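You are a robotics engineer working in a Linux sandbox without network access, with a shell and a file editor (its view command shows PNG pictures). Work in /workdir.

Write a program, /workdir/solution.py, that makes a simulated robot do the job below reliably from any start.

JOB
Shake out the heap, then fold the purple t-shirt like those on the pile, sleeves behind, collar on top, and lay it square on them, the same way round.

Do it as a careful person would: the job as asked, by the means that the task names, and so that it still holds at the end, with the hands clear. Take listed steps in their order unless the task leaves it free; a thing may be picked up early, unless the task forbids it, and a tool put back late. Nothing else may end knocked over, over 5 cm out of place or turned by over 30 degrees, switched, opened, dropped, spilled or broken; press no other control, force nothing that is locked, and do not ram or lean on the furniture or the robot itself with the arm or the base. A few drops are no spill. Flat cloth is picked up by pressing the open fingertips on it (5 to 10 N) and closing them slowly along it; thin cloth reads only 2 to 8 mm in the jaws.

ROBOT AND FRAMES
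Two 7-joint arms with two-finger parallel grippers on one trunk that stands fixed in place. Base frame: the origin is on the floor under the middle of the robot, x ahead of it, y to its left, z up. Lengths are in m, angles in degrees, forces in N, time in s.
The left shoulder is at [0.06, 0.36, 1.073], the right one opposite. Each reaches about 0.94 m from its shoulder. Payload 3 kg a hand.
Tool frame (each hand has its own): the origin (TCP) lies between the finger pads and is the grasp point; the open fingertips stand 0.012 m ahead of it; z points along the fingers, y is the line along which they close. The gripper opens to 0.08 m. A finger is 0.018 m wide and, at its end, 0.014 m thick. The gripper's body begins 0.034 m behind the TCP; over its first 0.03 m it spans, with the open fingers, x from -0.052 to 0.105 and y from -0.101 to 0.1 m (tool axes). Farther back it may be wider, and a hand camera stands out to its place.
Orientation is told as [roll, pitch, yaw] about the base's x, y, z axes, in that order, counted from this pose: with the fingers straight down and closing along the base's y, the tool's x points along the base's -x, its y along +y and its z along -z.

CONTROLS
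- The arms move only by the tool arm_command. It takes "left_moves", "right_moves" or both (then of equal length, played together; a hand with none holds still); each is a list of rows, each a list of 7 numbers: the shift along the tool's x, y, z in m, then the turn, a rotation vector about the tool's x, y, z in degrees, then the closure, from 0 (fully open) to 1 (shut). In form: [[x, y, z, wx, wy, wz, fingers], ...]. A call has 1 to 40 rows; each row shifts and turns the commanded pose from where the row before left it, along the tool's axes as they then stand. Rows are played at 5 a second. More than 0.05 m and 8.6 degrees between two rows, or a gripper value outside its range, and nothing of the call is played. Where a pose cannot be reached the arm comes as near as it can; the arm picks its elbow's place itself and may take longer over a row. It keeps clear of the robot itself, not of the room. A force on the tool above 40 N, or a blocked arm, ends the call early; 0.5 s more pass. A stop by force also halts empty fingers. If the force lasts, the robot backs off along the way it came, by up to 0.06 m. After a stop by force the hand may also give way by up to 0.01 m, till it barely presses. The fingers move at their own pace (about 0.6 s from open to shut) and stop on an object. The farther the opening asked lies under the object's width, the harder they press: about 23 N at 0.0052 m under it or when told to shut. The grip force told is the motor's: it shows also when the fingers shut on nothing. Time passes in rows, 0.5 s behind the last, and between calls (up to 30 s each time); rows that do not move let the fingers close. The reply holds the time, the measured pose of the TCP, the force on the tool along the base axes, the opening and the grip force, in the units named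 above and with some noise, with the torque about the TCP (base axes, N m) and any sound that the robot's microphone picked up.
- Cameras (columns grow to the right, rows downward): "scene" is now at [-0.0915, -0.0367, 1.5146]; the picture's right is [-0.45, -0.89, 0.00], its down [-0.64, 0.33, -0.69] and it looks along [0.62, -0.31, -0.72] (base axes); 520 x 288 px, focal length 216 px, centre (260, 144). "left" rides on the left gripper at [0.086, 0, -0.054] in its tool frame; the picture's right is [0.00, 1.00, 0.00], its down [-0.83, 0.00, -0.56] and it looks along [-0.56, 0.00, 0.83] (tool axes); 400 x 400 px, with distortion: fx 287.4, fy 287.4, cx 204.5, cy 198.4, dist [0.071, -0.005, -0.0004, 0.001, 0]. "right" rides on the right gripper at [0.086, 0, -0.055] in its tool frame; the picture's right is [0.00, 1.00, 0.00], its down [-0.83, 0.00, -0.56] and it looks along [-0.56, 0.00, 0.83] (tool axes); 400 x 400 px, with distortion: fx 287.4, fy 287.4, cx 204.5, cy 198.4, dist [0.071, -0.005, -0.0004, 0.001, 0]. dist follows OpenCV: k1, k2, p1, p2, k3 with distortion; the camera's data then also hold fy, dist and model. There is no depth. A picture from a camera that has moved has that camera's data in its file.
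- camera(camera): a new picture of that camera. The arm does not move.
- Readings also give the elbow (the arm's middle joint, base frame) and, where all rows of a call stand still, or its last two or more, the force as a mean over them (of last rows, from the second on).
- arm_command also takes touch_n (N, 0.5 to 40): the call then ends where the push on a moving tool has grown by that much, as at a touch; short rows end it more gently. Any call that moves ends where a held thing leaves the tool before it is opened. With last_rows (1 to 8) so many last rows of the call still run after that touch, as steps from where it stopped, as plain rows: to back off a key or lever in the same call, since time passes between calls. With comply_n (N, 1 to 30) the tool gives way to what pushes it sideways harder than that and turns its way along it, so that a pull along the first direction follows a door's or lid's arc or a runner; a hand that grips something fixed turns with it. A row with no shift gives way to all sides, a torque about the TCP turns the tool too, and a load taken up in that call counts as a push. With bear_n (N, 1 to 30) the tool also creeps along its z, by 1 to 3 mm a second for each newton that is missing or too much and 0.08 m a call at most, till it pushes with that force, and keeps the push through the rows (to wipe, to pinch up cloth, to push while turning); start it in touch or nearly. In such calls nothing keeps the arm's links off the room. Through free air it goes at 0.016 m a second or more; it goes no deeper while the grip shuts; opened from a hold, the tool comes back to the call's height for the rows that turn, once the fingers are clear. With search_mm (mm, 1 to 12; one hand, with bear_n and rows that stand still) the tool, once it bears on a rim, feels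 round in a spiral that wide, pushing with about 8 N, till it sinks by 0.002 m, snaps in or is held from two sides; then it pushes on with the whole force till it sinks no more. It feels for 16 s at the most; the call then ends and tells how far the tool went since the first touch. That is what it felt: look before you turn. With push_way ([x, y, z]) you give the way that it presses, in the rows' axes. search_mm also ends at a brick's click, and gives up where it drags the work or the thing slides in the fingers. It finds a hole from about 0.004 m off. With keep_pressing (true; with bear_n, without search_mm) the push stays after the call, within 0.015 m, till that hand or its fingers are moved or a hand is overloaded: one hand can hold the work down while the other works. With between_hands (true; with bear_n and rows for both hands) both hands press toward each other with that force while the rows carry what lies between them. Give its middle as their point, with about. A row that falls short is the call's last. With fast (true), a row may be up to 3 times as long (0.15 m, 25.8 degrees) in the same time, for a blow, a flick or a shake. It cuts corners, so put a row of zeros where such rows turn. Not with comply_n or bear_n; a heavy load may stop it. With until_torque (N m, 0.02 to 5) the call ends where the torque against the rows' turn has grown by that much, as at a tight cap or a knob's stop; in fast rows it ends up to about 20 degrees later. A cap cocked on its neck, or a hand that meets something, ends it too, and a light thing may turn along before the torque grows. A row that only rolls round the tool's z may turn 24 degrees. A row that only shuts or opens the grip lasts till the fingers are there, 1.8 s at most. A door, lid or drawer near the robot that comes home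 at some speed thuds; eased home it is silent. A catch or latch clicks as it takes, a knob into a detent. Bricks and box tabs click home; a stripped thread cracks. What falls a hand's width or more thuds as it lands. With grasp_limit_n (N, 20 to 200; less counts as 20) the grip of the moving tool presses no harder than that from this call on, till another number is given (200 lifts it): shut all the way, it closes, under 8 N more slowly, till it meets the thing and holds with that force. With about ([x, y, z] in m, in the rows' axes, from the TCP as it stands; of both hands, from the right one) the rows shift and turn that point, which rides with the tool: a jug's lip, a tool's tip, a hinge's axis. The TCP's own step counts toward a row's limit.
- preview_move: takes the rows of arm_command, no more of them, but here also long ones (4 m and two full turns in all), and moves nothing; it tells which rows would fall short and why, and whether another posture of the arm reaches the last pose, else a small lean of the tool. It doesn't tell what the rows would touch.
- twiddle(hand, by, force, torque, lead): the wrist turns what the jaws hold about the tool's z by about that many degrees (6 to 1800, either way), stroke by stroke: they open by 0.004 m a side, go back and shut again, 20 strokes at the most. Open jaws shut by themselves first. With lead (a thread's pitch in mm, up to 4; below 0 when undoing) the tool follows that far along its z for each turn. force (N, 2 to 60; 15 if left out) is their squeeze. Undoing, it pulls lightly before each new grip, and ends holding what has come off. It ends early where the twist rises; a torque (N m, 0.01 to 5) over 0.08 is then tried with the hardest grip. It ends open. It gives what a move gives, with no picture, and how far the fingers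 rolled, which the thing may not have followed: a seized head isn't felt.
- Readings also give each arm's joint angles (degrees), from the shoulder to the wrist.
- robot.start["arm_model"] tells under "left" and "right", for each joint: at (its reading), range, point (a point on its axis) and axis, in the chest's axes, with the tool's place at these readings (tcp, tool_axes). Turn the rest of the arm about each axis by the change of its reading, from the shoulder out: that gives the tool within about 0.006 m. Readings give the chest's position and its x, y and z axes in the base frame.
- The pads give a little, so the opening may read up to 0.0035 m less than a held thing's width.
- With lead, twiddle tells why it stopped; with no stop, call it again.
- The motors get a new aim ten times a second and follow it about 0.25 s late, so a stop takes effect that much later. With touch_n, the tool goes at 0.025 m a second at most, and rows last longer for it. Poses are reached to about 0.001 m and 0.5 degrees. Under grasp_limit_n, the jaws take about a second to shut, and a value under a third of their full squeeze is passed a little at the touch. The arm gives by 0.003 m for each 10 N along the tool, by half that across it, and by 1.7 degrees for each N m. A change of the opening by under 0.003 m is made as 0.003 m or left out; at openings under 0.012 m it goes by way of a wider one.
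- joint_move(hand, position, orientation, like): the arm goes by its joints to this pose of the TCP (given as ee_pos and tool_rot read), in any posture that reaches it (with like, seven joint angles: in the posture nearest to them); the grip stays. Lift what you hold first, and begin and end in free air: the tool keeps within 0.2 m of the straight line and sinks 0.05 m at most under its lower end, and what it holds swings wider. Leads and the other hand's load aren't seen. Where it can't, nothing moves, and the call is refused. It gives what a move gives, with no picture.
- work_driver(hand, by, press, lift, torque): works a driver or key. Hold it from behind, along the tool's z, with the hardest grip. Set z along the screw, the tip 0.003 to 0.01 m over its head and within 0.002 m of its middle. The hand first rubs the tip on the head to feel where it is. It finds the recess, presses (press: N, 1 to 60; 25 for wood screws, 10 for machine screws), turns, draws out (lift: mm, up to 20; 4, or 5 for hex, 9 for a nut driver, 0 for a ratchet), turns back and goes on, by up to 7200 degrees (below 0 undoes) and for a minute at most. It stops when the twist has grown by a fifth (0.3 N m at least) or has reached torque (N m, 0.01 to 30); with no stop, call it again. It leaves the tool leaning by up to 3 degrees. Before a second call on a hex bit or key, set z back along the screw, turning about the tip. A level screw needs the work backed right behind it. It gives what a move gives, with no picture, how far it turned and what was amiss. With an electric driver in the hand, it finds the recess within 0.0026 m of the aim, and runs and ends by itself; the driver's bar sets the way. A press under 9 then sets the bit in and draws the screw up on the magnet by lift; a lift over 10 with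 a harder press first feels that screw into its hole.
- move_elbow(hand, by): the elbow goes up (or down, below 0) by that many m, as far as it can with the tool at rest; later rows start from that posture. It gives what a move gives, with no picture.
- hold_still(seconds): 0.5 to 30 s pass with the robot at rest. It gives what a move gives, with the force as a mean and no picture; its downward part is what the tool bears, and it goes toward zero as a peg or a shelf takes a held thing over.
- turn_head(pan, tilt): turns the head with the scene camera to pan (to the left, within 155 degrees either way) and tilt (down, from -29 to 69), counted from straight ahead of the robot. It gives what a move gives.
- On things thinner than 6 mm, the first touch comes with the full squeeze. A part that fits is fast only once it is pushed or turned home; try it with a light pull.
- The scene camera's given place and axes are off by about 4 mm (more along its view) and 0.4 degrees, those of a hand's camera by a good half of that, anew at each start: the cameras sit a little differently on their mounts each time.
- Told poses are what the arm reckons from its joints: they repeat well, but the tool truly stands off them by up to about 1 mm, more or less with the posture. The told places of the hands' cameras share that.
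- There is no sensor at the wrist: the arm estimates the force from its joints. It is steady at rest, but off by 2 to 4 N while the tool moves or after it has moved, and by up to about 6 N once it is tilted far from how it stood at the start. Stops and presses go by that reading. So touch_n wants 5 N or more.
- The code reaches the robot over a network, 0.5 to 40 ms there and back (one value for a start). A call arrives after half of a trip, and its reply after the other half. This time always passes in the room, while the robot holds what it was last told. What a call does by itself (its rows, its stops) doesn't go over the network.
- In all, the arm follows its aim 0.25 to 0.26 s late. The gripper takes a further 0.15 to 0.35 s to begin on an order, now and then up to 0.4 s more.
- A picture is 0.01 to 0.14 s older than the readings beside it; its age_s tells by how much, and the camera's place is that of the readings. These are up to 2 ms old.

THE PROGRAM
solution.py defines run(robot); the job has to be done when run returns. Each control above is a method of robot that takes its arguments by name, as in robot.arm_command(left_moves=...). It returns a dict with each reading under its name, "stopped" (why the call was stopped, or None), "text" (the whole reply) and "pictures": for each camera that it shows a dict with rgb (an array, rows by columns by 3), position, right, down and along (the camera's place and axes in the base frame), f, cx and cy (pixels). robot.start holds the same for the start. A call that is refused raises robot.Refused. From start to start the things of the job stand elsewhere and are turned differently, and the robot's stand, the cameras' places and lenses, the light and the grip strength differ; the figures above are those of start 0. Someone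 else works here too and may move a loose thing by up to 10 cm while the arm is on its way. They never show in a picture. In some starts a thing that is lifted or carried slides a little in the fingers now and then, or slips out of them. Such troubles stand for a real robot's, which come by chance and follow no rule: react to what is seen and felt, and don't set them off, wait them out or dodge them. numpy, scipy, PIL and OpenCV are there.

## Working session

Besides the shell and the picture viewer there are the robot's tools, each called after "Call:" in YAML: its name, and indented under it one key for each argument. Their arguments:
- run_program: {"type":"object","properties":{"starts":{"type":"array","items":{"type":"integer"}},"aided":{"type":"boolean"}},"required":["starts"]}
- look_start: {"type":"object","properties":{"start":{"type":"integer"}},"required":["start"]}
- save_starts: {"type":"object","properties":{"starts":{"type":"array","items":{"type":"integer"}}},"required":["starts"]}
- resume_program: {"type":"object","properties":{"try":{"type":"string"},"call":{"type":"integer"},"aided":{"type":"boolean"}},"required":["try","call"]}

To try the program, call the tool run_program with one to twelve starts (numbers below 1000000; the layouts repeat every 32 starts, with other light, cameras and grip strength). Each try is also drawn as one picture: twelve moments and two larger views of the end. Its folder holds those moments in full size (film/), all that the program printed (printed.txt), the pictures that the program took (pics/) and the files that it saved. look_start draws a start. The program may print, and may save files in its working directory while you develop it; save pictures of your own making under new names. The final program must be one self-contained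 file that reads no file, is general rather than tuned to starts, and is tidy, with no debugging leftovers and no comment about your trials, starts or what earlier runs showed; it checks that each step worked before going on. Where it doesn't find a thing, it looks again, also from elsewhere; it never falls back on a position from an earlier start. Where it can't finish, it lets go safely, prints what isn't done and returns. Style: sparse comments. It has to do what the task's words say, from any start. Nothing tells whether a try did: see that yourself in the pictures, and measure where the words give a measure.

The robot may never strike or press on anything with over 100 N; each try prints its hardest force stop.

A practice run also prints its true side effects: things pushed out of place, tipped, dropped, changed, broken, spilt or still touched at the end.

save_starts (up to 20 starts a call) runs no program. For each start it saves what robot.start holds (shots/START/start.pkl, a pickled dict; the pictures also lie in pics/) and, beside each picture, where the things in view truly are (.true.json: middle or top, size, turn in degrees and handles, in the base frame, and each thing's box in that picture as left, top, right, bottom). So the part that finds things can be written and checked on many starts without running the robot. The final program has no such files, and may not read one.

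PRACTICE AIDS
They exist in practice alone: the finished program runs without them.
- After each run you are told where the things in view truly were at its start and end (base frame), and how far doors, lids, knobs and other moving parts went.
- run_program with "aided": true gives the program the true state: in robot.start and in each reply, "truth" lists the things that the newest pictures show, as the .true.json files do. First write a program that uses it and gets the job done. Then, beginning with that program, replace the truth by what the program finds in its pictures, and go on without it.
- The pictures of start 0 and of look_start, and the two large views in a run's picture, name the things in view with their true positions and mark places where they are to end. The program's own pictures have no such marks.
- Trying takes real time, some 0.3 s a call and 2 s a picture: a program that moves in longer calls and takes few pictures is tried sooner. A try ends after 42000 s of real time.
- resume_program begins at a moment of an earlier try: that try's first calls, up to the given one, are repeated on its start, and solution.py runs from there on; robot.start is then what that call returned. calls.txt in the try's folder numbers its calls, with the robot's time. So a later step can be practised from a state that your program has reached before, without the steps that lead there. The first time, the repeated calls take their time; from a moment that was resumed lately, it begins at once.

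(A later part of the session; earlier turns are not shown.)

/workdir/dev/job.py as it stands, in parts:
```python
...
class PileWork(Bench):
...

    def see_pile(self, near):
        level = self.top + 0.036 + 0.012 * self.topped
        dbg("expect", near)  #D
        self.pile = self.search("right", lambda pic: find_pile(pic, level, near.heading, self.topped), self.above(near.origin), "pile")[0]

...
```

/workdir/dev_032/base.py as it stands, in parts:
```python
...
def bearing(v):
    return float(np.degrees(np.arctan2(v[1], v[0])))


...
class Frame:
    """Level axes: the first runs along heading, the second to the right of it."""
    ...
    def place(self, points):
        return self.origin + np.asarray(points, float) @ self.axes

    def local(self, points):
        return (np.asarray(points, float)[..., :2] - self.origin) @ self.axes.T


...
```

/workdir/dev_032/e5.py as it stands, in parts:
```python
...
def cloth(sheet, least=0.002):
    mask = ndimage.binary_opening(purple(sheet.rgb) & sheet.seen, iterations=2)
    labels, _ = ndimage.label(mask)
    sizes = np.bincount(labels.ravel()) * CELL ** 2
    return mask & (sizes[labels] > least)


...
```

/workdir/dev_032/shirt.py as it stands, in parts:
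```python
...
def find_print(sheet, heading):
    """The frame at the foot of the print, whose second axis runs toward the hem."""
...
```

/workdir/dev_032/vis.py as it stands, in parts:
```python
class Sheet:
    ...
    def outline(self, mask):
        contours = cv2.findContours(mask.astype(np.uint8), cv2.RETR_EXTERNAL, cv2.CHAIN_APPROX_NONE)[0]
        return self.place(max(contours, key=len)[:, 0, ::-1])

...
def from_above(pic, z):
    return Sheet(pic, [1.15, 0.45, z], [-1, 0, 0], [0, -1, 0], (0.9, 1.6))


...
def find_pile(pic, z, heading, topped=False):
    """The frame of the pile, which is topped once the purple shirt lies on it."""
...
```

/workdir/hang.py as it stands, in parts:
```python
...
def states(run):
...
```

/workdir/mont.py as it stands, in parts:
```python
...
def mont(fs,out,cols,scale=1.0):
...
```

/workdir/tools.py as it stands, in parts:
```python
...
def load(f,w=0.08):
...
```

```bash
cd /workdir && cat vv.py; for s in 161 163 167 169 172 174 179 180; do awk -v s=$s '/^[0-9]+ .*look<view<overview/{c=$1} /^# box/{print s, c, $0}' runs/032_start$s/trace.txt | tail -4 | cut -c1-90; done
```

```text
from tools import *
# vv.py COLS SCALE r0 r1 c0 c1 029_132:183 ...
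cols,sc,r0,r1,c0,c1=[eval(x) for x in sys.argv[1:7]]; ims=[]
for a in sys.argv[7:]:
    r,cs=a.split(':')
    for c in cs.split(','):
        im=cv2.resize(cv2.imread('runs/%s_start%s/v%03d.jpg'%(*r.split('_'),int(c)))[r0:r1,c0:c1],None,fx=sc,fy=sc,interpolation=cv2.INTER_CUBIC)
        cv2.putText(im,r[4:]+':'+c,(3,18),0,0.6,(0,0,255),2); ims.append(im)
mont(ims,'pics/m.png',cols,1)
161 87 # box Frame([0.596,-0.257],0.0) [0.284,0.682]
161 98 # box Frame([0.582,-0.19],0.0) [0.28,0.344]
161 109 # box Frame([0.5829,0.0596],-2.3) [0.2766,0.1997]
161 138 # box Frame([0.5822,0.0583],-1.2) [0.2758,0.199]
163 156 # box Frame([0.5604,-0.2953],-4.1) [0.2801,0.6776]
163 168 # box Frame([0.5748,-0.217],-8.7) [0.2824,0.3189]
163 179 # box Frame([0.6112,0.0369],-10.0) [0.2949,0.1968]
163 211 # box Frame([0.611,0.0358],-11.4) [0.2954,0.1988]
167 112 # box Frame([0.5942,-0.26],3.2) [0.2817,0.6806]
167 123 # box Frame([0.596,-0.181],0.0) [0.28,0.334]
167 134 # box Frame([0.5871,0.0591],1.1) [0.2768,0.1806]
167 163 # box Frame([0.5882,0.0585],2.0) [0.277,0.1812]
169 113 # box Frame([0.5775,-0.2827],-0.4) [0.2845,0.6777]
169 124 # box Frame([0.5933,-0.2174],-6.3) [0.2851,0.3408]
169 136 # box Frame([0.6277,0.045],-8.1) [0.2809,0.2017]
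169 175 # box Frame([0.6277,0.0448],-8.1) [0.2809,0.2022]
172 75 # box Frame([0.6166,-0.271],4.7) [0.276,0.679]
172 88 # box Frame([0.6014,-0.1947],1.5) [0.2725,0.3273]
172 100 # box Frame([0.5849,0.0514],3.8) [0.2798,0.1973]
172 133 # box Frame([0.5849,0.0513],3.9) [0.2798,0.1977]
174 95 # box Frame([0.6304,-0.2618],6.6) [0.2717,0.6738]
174 106 # box Frame([0.6166,-0.1825],8.1) [0.284,0.3173]
174 117 # box Frame([0.5887,0.0413],3.8) [0.2768,0.1941]
174 157 # box Frame([0.5887,0.0413],3.8) [0.277,0.1943]
179 104 # box Frame([0.6014,-0.2627],3.8) [0.2747,0.6825]
179 115 # box Frame([0.5905,-0.1822],2.9) [0.2822,0.32]
179 126 # box Frame([0.579,0.049],0.0) [0.274,0.198]
179 166 # box Frame([0.579,0.049],0.0) [0.274,0.198]
180 107 # box Frame([0.5828,-0.26],3.5) [0.2745,0.6851]
180 118 # box Frame([0.5653,-0.1839],4.0) [0.282,0.3335]
180 129 # box Frame([0.551,0.041],0.0) [0.282,0.186]
180 162 # box Frame([0.5506,0.0415],1.3) [0.2803,0.1862]
```

```bash
cd /workdir && python3 vv.py 4 2 185 375 210 440 032_161:98 032_163:168 032_167:123 032_169:124 032_172:88 032_174:106 032_179:115 032_180:118; grep -h "# drawn" runs/032_start{161,163,167,169,172,174,179,180}/trace.txt
```

```text
# drawn 0.3864 [-0.1235,0.1401] [-0.1442,0.1278]
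# drawn 0.3833 [-0.1291,0.1313] [-0.1292,0.1357]
# drawn 0.3839 [-0.1291,0.1342] [-0.129,0.1425]
# drawn 0.3862 [-0.133,0.1332] [-0.1378,0.138]
# drawn 0.3877 [-0.1189,0.1291] [-0.1287,0.1276]
# drawn 0.3687 [-0.1261,0.1309] [-0.1432,0.1168]
# drawn 0.3878 [-0.1216,0.134] [-0.1342,0.127]
# drawn 0.3963 [-0.1159,0.1421] [-0.1397,0.1274]
```

View /workdir/pics/m.png

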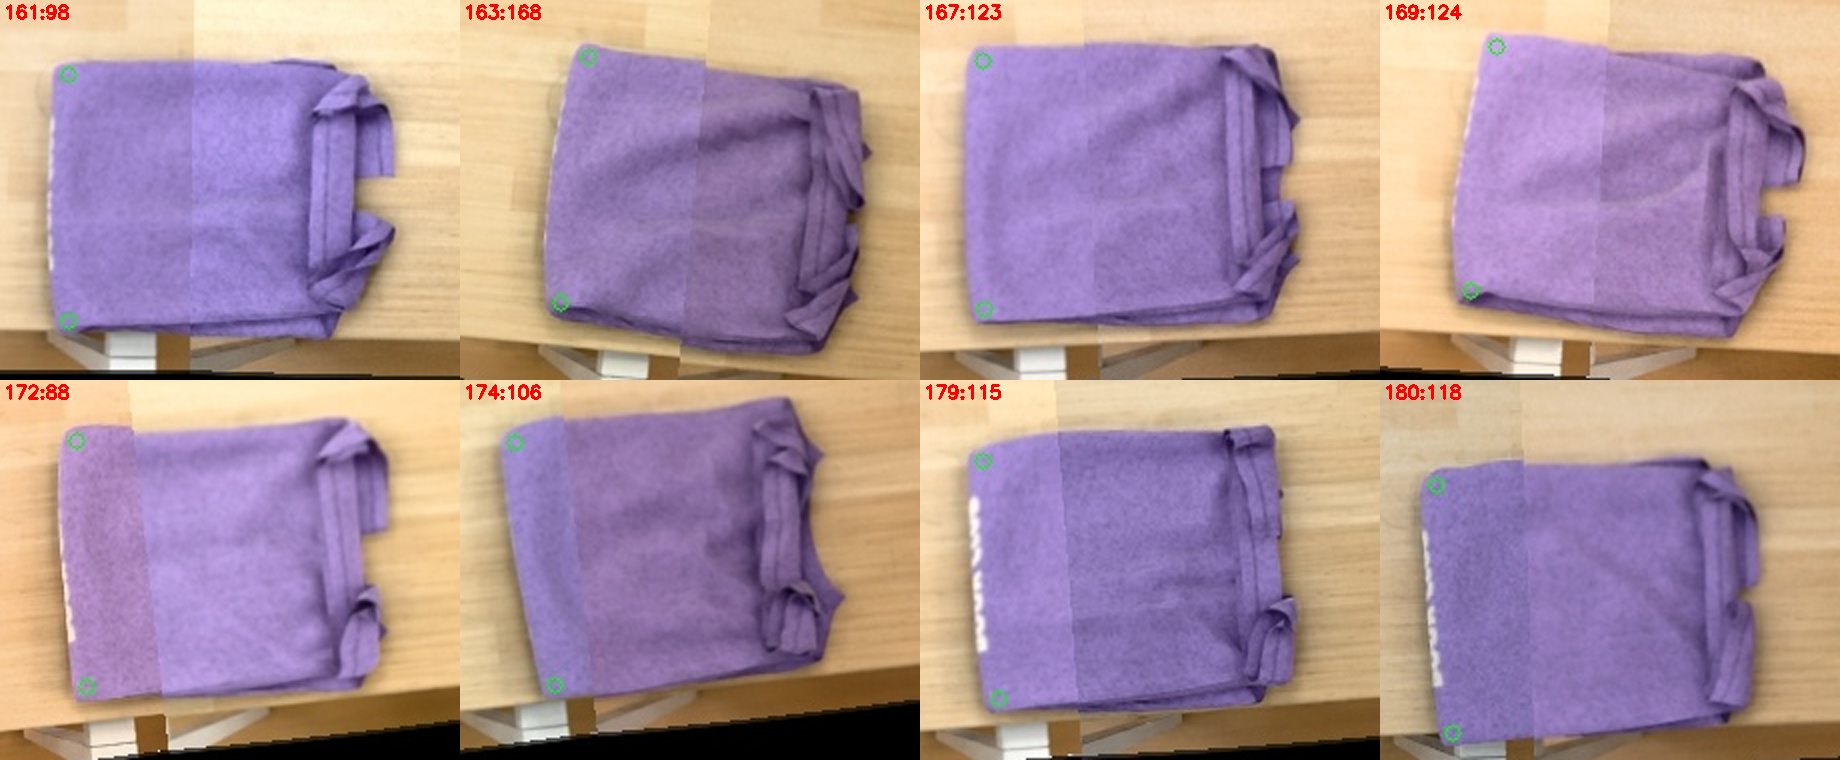

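```bash
cd /workdir && cat > t18.py <<'E'
from hang import *
import tools; tools.dbg=lambda *a:None
ims=[]
for run in sorted(glob.glob('runs/02[6-9]_start*')+glob.glob('runs/032_start*')):
    S=states(run)
    for j in [i for i,s in enumerate(S) if 'judge' in s['where']]:
        top=S[j]['top']; b=[s for s in S[:j] if 'see_pile' in s['where']][-1]
        F=find_pile(load(b['file']),top+0.036,90)
        if F is None: continue
        sheet=from_above(load(S[j]['file']),top+0.05)
        mask=cloth(sheet)
        inner=ndimage.binary_erosion(mask,iterations=7)
        loc=F.local(sheet.place(np.moveaxis(np.indices(mask.shape),0,-1)))
        inner&=np.linalg.norm(loc-[0.19,0],axis=-1)>0.12
        tone=np.log(sheet.rgb[...,2].astype(np.float32)+8)
        m=mask.astype(np.float32)
        g=lambda a,s:cv2.GaussianBlur(a*m,(0,0),s)/(cv2.GaussianBlur(m,(0,0),s)+1e-6)
        d=(g(tone,6)-g(tone,1))*inner
        sc=[(d>t).sum()*4 for t in (0.08,0.12,0.16)]
        r,c=np.nonzero(mask); r0,c0=int(r.mean())-95,int(c.mean())-115
        im=sheet.rgb[...,::-1].copy(); im2=im.copy(); im2[d>0.08]=(0,255,255); im2[d>0.12]=(0,0,255)
        im=cv2.resize(im2[r0:r0+190,c0:c0+230],None,fx=1.3,fy=1.3)
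        cv2.putText(im,run[-3:]+' '+' '.join(map(str,sc)),(3,16),0,0.5,(0,0,255),2); ims.append(im)
mont(ims,'pics/m.png',6,1); print(len(ims))
E
python3 t18.py
```

```text
25
```

View /workdir/pics/m.png

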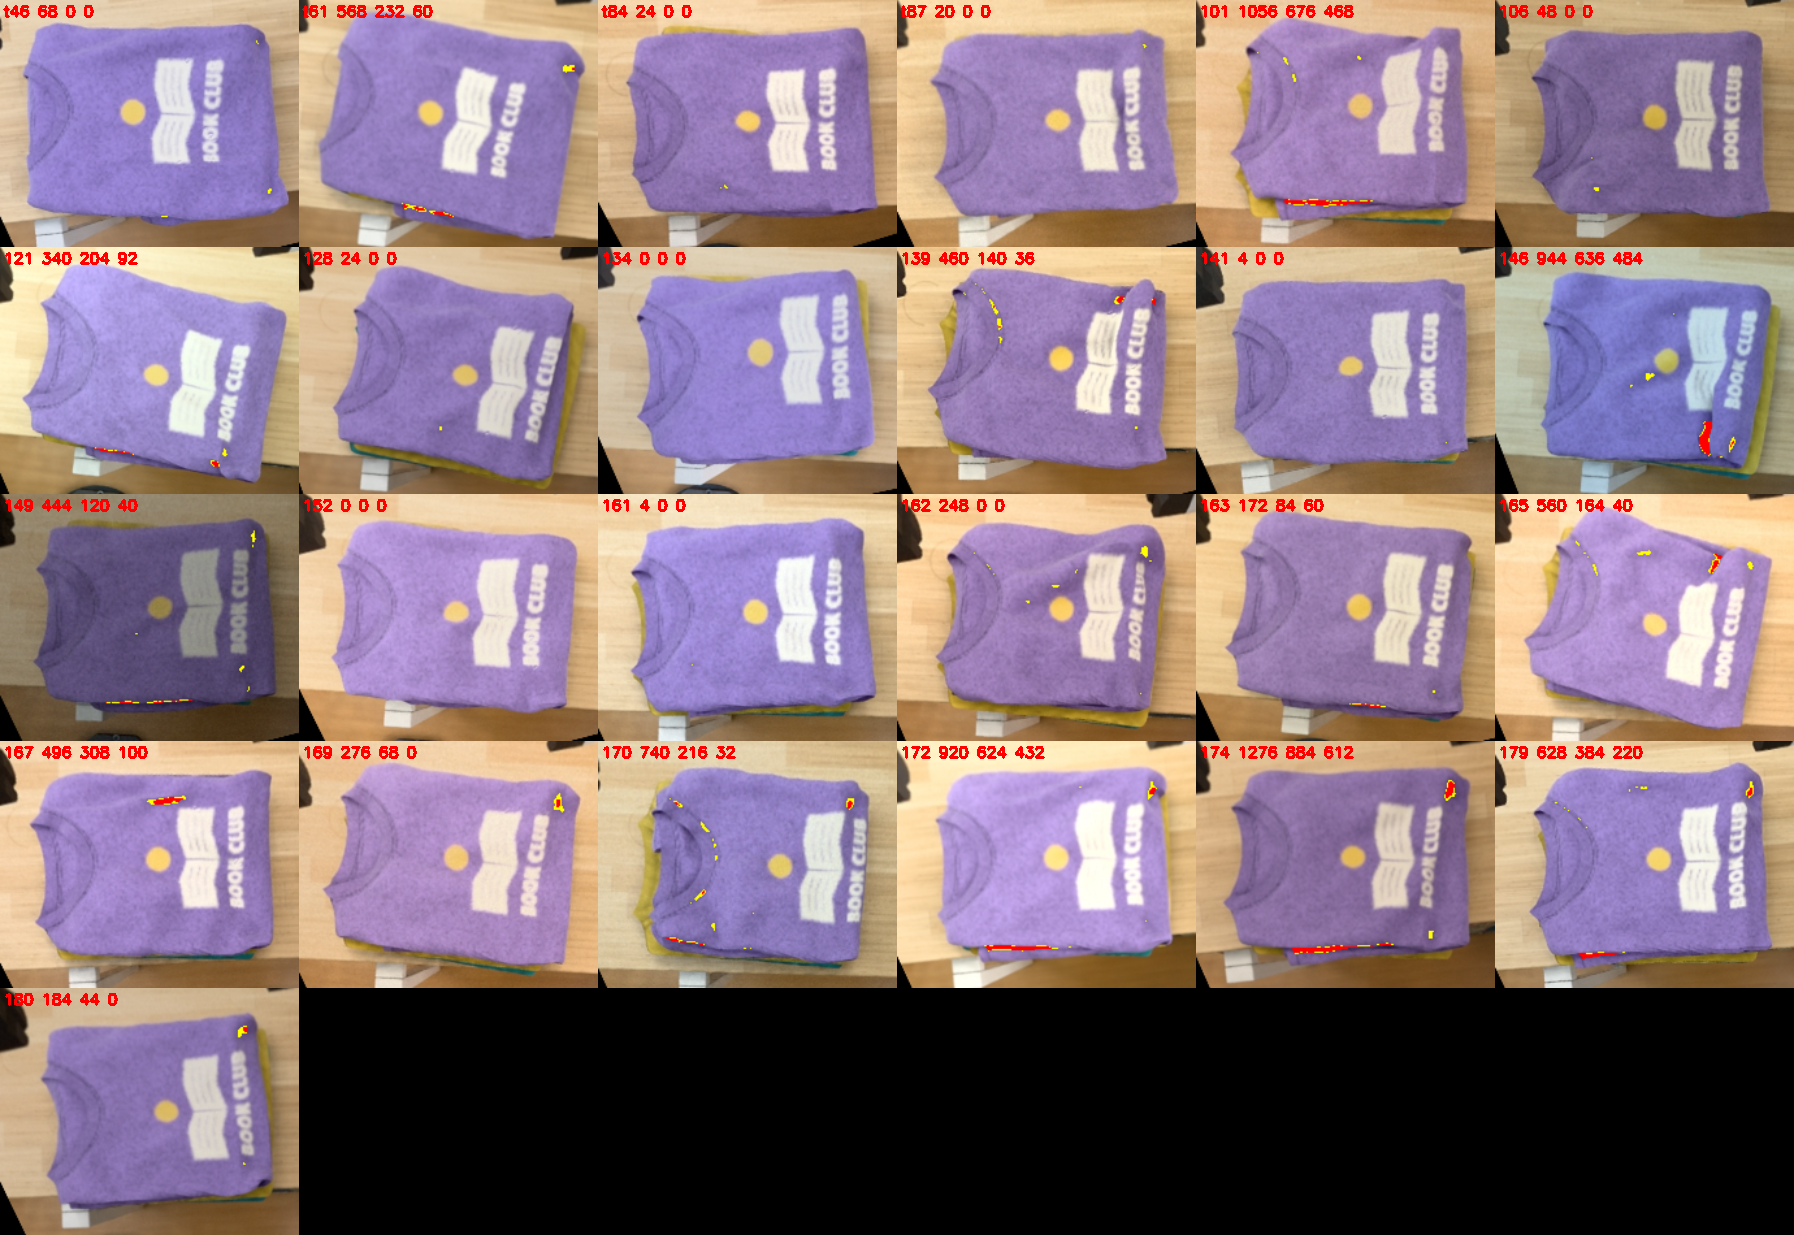

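```bash
cd /workdir && cat > t19.py <<'E'
from hang import *
import tools; tools.dbg=lambda *a:None
for run in sorted(sum([glob.glob('runs/%s_start*'%a) for a in sys.argv[1:]],[])):
    S=states(run)
    for j in [i for i,s in enumerate(S) if 'judge' in s['where']]:
        top=S[j]['top']; b=[s for s in S[:j] if 'see_pile' in s['where']][-1]
        F=find_pile(load(b['file']),top+0.036,90)
        if F is None: continue
        sheet=from_above(load(S[j]['file']),top+0.05)
        G=Frame(F.place([0.004,0.004]),F.heading-90)
        o=G.local(sheet.outline(cloth(sheet)))
        mid=(np.percentile(o[:,0],10)+np.percentile(o[:,0],90))/2
        L=[np.ptp(o[abs(o[:,0]-mid-u)<0.03,1]) for u in (-0.075,0.075)]
        tips=[o[abs(o[:,0]-mid-u)<0.04][np.argmin(o[abs(o[:,0]-mid-u)<0.04,1])] for u in (-0.075,0.075)]
        W=[np.ptp(o[abs(o[:,1]-v)<0.02,0]) for v in (-0.1,0,0.12)]
        p=find_print(sheet,F.heading-90)
        print(run[-3:],'len',np.round(np.array(L)*1000),'d %4d'%(1000*(L[1]-L[0])),'W',np.round(np.array(W)*1000),'collar ang %5.1f'%bearing(tips[1]-tips[0]),'off %3d'%(1000*(np.mean(tips,0)[0]-mid)),'print %5.1f off %3d'%(p.heading-G.heading,1000*(G.local(p.origin)[0]-mid)))
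E
python3 t19.py 026 027 028 029 032
```

```text
t46 len [398. 382.] d  -16 W [292. 300. 298.] collar ang  -1.7 off  12 print  -1.8 off  15
t61 len [380. 373.] d   -7 W [286. 306. 308.] collar ang  -1.7 off   0 print   0.4 off  11
t84 len [375. 369.] d   -5 W [277. 277. 291.] collar ang  -7.2 off  -7 print   3.5 off  12
t87 len [369. 356.] d  -13 W [277. 270. 270.] collar ang  -0.6 off  -4 print   0.7 off   4
101 len [360. 328.] d  -31 W [308. 288. 277.] collar ang   6.8 off  26 print  -1.0 off  31
106 len [359. 351.] d   -8 W [279. 277. 286.] collar ang  -4.1 off -14 print   0.6 off  16
121 len [377. 373.] d   -4 W [277. 282. 272.] collar ang  -1.0 off  -6 print  -0.2 off  -2
128 len [344. 332.] d  -12 W [280. 270. 288.] collar ang   3.1 off  -7 print  -5.1 off  -8
134 len [362. 346.] d  -16 W [288. 284. 284.] collar ang  -0.8 off   4 print   1.0 off  30
139 len [363. 331.] d  -32 W [288. 285. 289.] collar ang   9.7 off  32 print  -2.4 off  17
141 len [359. 356.] d   -2 W [274. 277. 279.] collar ang  -1.8 off   1 print  -0.8 off  10
146 len [319. 340.] d   20 W [283. 280. 283.] collar ang  -8.5 off -11 print  -3.1 off  27
149 len [370. 356.] d  -14 W [279. 287. 287.] collar ang  -1.7 off  -6 print   3.3 off  29
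152 len [361. 362.] d    1 W [273. 273. 275.] collar ang  -2.1 off  -7 print   0.4 off  15
161 len [372. 356.] d  -16 W [284. 286. 286.] collar ang   0.0 off  -6 print  -1.2 off   9
162 len [332. 331.] d    0 W [275. 270. 289.] collar ang   0.1 off   0 print   1.3 off  26
163 len [369. 354.] d  -14 W [293. 292. 294.] collar ang   0.5 off  -1 print  -0.3 off  23
165 len [349. 327.] d  -21 W [290. 285. 279.] collar ang  12.1 off  21 print  -3.4 off -13
167 len [362. 364.] d    2 W [278. 278. 276.] collar ang  -2.6 off -12 print  -0.5 off  11
169 len [376. 361.] d  -15 W [279. 277. 288.] collar ang   2.9 off   8 print   0.0 off  13
170 len [322. 329.] d    6 W [281. 288. 278.] collar ang  -2.0 off  -7 print   2.0 off   4
172 len [356. 346.] d  -10 W [290. 287. 281.] collar ang  -1.6 off  -6 print   0.0 off  15
174 len [376. 358.] d  -18 W [293. 290. 284.] collar ang   3.0 off   3 print  -1.8 off  10
179 len [364. 346.] d  -18 W [306. 290. 290.] collar ang   3.0 off   5 print  -0.8 off  11
180 len [343. 334.] d   -9 W [281. 273. 277.] collar ang  -0.2 off -15 print   2.0 off   7
```

```bash
cd /workdir && python3 - <<'E'
import pickle,glob
s=pickle.load(open(sorted(glob.glob('shots/*/start.pkl'))[0],'rb'))
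m=s['arm_model']; print(m.keys()); print({k:(v if k in('at','range') else '..') for k,v in m['left'].items()}); print(m['right']['range'])
E
awk '/^[0-9]/{c=$1} c>=92 && c<=112' runs/032_start176/trace.txt | grep -v "^    [TP] " | cut -c1-200 | head -90; cat runs/032_start176/printed.txt
```

```text
dict_keys(['left', 'right'])
{'at': [29.88, 15.34, 8.08, 100.57, -2.35, 64.25, 38.71], 'range': [[-164.0, 164.0], [-99.0, 99.0], [-164.0, 164.0], [6.0, 174.0], [-164.0, 164.0], [-33.0, 179.0], [-209.0, 119.0]], 'point': '..', 'axis': '..', 'slides': '..', 'tcp': '..', 'tool_axes': '..'}
[[-164.0, 164.0], [-99.0, 99.0], [-164.0, 164.0], [6.0, 174.0], [-164.0, 164.0], [-33.0, 179.0], [-209.0, 119.0]]
92 183.9 overview<double_back<fold 22:53:10 
    l [0.5308,0.0328,1.202] [-0,8,-1] F [-1.5,1,-1.2] w 0.0797 0.1 e [0.16,0.29,1.38] q [37,7,-4,89,5,91,31]
    r [0.5218,-0.3476,1.204] [0,8,-1] F [-0.5,-1.3,0.2] w 0.0797 0.0 e [0.08,-0.25,1.38] q [-64,-24,54,111,18,92,-14]
93 183.9 look<view<overview ['left']
94 183.9 look<view<overview ['right']
# box Frame([0.5595,-0.176],-5.0) [0.2961,0.3413]
95 187.2 pinch<take_end<double_back 22:53:37 
    l [0.4453,-0.01,0.7799] [0,-12,-62] F [-0.3,1.2,0] w 0.0396 0.1 e [0.22,0.2,1.31] q [44,28,3,135,22,5,-38]
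    r [0.6982,-0.0414,0.7785] [-0,-18,67] F [-1.8,-0.4,0.6] w 0.0403 0.1 e [0.37,-0.36,1.18] q [-9,58,38,94,-38,28,-24]
96 190.4 grip<gather<pinch 22:56:59 
    l [0.4474,-0.0109,0.7717] [0,-12,-62] F [1.3,1.1,5] w 0.0084 5.0 e [0.22,0.2,1.31] q [43,30,3,134,22,4,-38]
    r [0.6984,-0.0393,0.7716] [0,-18,67] F [-3.1,-0.2,4.9] w 0.0029 9.8 e [0.37,-0.36,1.18] q [-9,59,38,94,-38,28,-24]
# corners Frame([0.5644,-0.1638],-3.4) [[-0.1271,-0.1446],[0.1259,-0.1355]]
97 193.3 double_back<fold<persist 22:59:22 
    l [0.4573,0.2154,0.9457] [-0,-30,-63] F [2.2,-1.2,-1.8] w 0.0038 27.1 e [0.04,0.25,1.38] q [-38,-23,57,156,76,41,-106]
    r [0.7092,0.18,0.9439] [-0,-30,66] F [-3.7,-0.8,3.2] w 0.0029 10.1 e [0.35,-0.24,1.17] q [11,61,43,66,-31,38,-18]
98 193.3 look<glance<double_back ['scene']
99 195.8 double_back<fold<persist 23:02:03 
    l [0.4469,0.0201,0.7945] [0,-30,-63] F [1.9,1.7,1.9] w 0.0041 27.5 e [0.25,0.24,1.31] q [23,29,22,125,133,1,-156]
    r [0.7008,0.0097,0.7947] [0,2,67] F [-2.3,0.7,0.6] w 0.0029 10.6 e [0.36,-0.27,1.16] q [8,62,33,72,-36,58,-20]
100 195.8 look<double_back<fold ['scene']
101 197.5 release<double_back<fold 23:03:49 
    l [0.446,0.0201,0.8744] [0,-30,-63] F [-0.2,1.6,-1.1] w 0.0401 0.0 e [0.25,0.31,1.33] q [-6,27,54,127,124,-13,-151]
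    r [0.7014,0.009,0.8742] [0,2,66] F [0,1,-0.9] w 0.0398 0.0 e [0.35,-0.28,1.2] q [6,54,36,73,-33,64,-21]
102 199.2 overview<see_doubled<stack 23:03:59 
    l [0.4595,0.1016,0.976] [-5,-24,-53] F [0.1,2.4,-0.1] w 0.0499 0.0 e [0.23,0.39,1.35] q [-35,24,73,119,162,-33,-189]
    r [0.6555,-0.1415,1.001] [1,2,50] F [0.4,1.5,2.1] w 0.0499 0.1 e [0.26,-0.36,1.33] q [-16,25,41,101,-18,63,-18]
    ! left hand out of reach, approached as far as the arm can: row 4 (row 4: joint 5, 6 at its end (1 is at the shoulder); short by 0.027 m and 7.0 degrees)
# TROUBLE the left hand fell short
103 200.4 overview<pick_up<open_out 23:04:00 
    l [0.4591,0.1115,0.9831] [-5,-24,-52] F [0,1,-0.1] w 0.0799 0.0 e [0.22,0.39,1.35] q [-40,24,76,120,163,-33,-190]
    r [0.6561,-0.1874,1.032] [1,2,50] F [1.2,-0.1,0.6] w 0.0799 0.0 e [0.24,-0.37,1.35] q [-22,21,44,103,-16,65,-23]
    ! left hand out of reach, approached as far as the arm can: row 1 (row 1: joint 5, 6 at its end (1 is at the shoulder); short by 0.041 m and 1.0 degrees)
# TROUBLE the left hand fell short
104 201.3 overview<pick_up<open_out 23:04:01 
    l [0.4594,0.1119,0.9837] [-5,-24,-52] F [-0.3,1.4,0.2] w 0.0799 0.1 e [0.22,0.39,1.36] q [-40,24,76,120,163,-33,-190]
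    r [0.6413,-0.2132,1.051] [1,3,44] F [-1.1,-0.7,0.1] w 0.0799 0.0 e [0.21,-0.37,1.36] q [-26,15,44,106,-12,66,-22]
    ! left hand out of reach, approached as far as the arm can: row 2 (row 2: joint 5, 6 at its end (1 is at the shoulder); short by 0.027 m and 6.0 degrees)
# TROUBLE the left hand fell short
105 202.4 overview<pick_up<open_out 23:04:03 
    l [0.4585,0.112,0.9842] [-5,-24,-52] F [-0.9,1,-1.5] w 0.0799 0.1 e [0.22,0.39,1.36] q [-40,24,76,120,163,-33,-190]
    r [0.6221,-0.2461,1.075] [2,4,37] F [-0.5,0.1,0] w 0.0799 0.0 e [0.18,-0.36,1.38] q [-29,9,42,109,-6,69,-21]
    ! left hand out of reach, approached as far as the arm can: row 2 (row 2: joint 5, 6 at its end (1 is at the shoulder); short by 0.039 m and 9.0 degrees)
# TROUBLE the left hand fell short
106 204.1 overview<pick_up<open_out 23:04:04 
    l [0.4588,0.1116,0.9839] [-5,-24,-52] F [-0.4,1.1,-1.7] w 0.0799 0.0 e [0.22,0.39,1.36] q [-40,24,76,120,163,-33,-190]
    r [0.6072,-0.2735,1.092] [2,4,31] F [-2.5,0.7,-0.3] w 0.0799 0.0 e [0.16,-0.36,1.38] q [-31,4,41,111,-2,71,-20]
    ! left hand out of reach, approached as far as the arm can: row 2 (row 2: joint 5, 6 at its end (1 is at the shoulder); short by 0.039 m and 9.0 degrees)
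# TROUBLE the left hand fell short
107 205.7 overview<pick_up<open_out 23:04:06 
    l [0.4588,0.1117,0.9839] [-5,-24,-52] F [-0.2,1.7,-1.5] w 0.0799 0.1 e [0.22,0.39,1.36] q [-40,24,76,120,163,-33,-190]
    r [0.5925,-0.2981,1.111] [2,4,26] F [-0.2,1.1,-0.2] w 0.0799 0.1 e [0.14,-0.35,1.39] q [-33,-1,39,112,1,73,-20]
    ! left hand out of reach, approached as far as the arm can: row 2 (row 2: joint 5, 6 at its end (1 is at the shoulder); short by 0.039 m and 9.0 degrees)
# TROUBLE the left hand fell short
108 206.6 overview<pick_up<open_out 23:04:07 
    l [0.459,0.1119,0.9839] [-5,-24,-52] F [-0.1,1.4,-0.4] w 0.0799 0.1 e [0.22,0.39,1.36] q [-40,24,76,120,163,-33,-190]
    r [0.5816,-0.3181,1.124] [2,5,22] F [-2,-0.5,0.8] w 0.0799 0.1 e [0.12,-0.34,1.39] q [-34,-4,37,113,2,76,-19]
    ! left hand out of reach, approached as far as the arm can: row 2 (row 2: joint 5, 6 at its end (1 is at the shoulder); short by 0.039 m and 9.0 degrees)
# TROUBLE the left hand fell short
109 207.5 overview<pick_up<open_out 23:04:09 
    l [0.4588,0.1119,0.9839] [-5,-24,-52] F [0.1,1.3,0.3] w 0.0799 0.0 e [0.22,0.39,1.36] q [-40,24,76,120,163,-33,-190]
    r [0.5718,-0.3349,1.137] [2,5,18] F [-0.6,-0.2,0.6] w 0.0799 0.0 e [0.11,-0.34,1.39] q [-35,-6,36,114,4,77,-18]
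    ! left hand out of reach, approached as far as the arm can: row 2 (row 2: joint 5, 6 at its end (1 is at the shoulder); short by 0.039 m and 9.0 degrees)
# TROUBLE the left hand fell short
110 208.4 overview<pick_up<open_out 23:04:10 
    l [0.4589,0.1117,0.9839] [-5,-24,-52] F [0.2,1.6,0.7] w 0.0799 0.2 e [0.22,0.39,1.36] q [-40,24,76,120,163,-33,-190]
    r [0.5633,-0.3498,1.147] [2,6,15] F [0.7,1,-0.2] w 0.0799 0.2 e [0.11,-0.34,1.4] q [-35,-8,34,113,4,79,-17]
    ! left hand out of reach, approached as far as the arm can: row 2 (row 2: joint 5, 6 at its end (1 is at the shoulder); short by 0.039 m and 9.0 degrees)
# TROUBLE the left hand fell short
111 209.3 overview<pick_up<open_out 23:04:11 
    l [0.4589,0.1118,0.9839] [-5,-24,-52] F [-0.2,1.4,0.9] w 0.0799 0.0 e [0.22,0.39,1.36] q [-40,24,76,120,163,-33,-190]
    r [0.5562,-0.3612,1.156] [1,6,13] F [1.6,-0.6,0.3] w 0.0799 0.0 e [0.1,-0.33,1.4] q [-36,-9,34,114,5,80,-17]
    ! left hand out of reach, approached as far as the arm can: row 2 (row 2: joint 5, 6 at its end (1 is at the shoulder); short by 0.039 m and 9.0 degrees)
# TROUBLE the left hand fell short
112 210.4 overview<pick_up<open_out 23:04:12 
    l [0.4585,0.1115,0.984] [-5,-24,-52] F [-1.4,1,0.9] w 0.0799 0.0 e [0.22,0.39,1.36] q [-40,24,76,120,162,-33,-190]
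    r [0.5503,-0.3719,1.163] [1,7,11] F [-1.5,0.7,0] w 0.0799 0.0 e [0.1,-0.33,1.4] q [-36,-10,32,113,5,82,-16]
    ! left hand out of reach, approached as far as the arm can: row 2 (row 2: joint 5, 6 at its end (1 is at the shoulder); short by 0.039 m and 9.0 degrees)
# TROUBLE the left hand fell short
fold: the shirt is not in view
fold: the left hand fell short
fold: the left hand fell short
fold: the left hand fell short
fold: the left hand fell short
fold: the left hand fell short
fold: the left hand fell short
fold: the left hand fell short
fold: the left hand fell short
fold: the left hand fell short
fold: the left hand fell short
fold: the left hand fell short
fold: the left hand fell short
fold: the left hand fell short
fold: the left hand fell short
Not done: the shirt does not lie neatly folded on the pile.
tidy: the left hand fell short
tidy: the left hand fell short
tidy: the left hand fell short
Not done: the pile is not back in its place.
```

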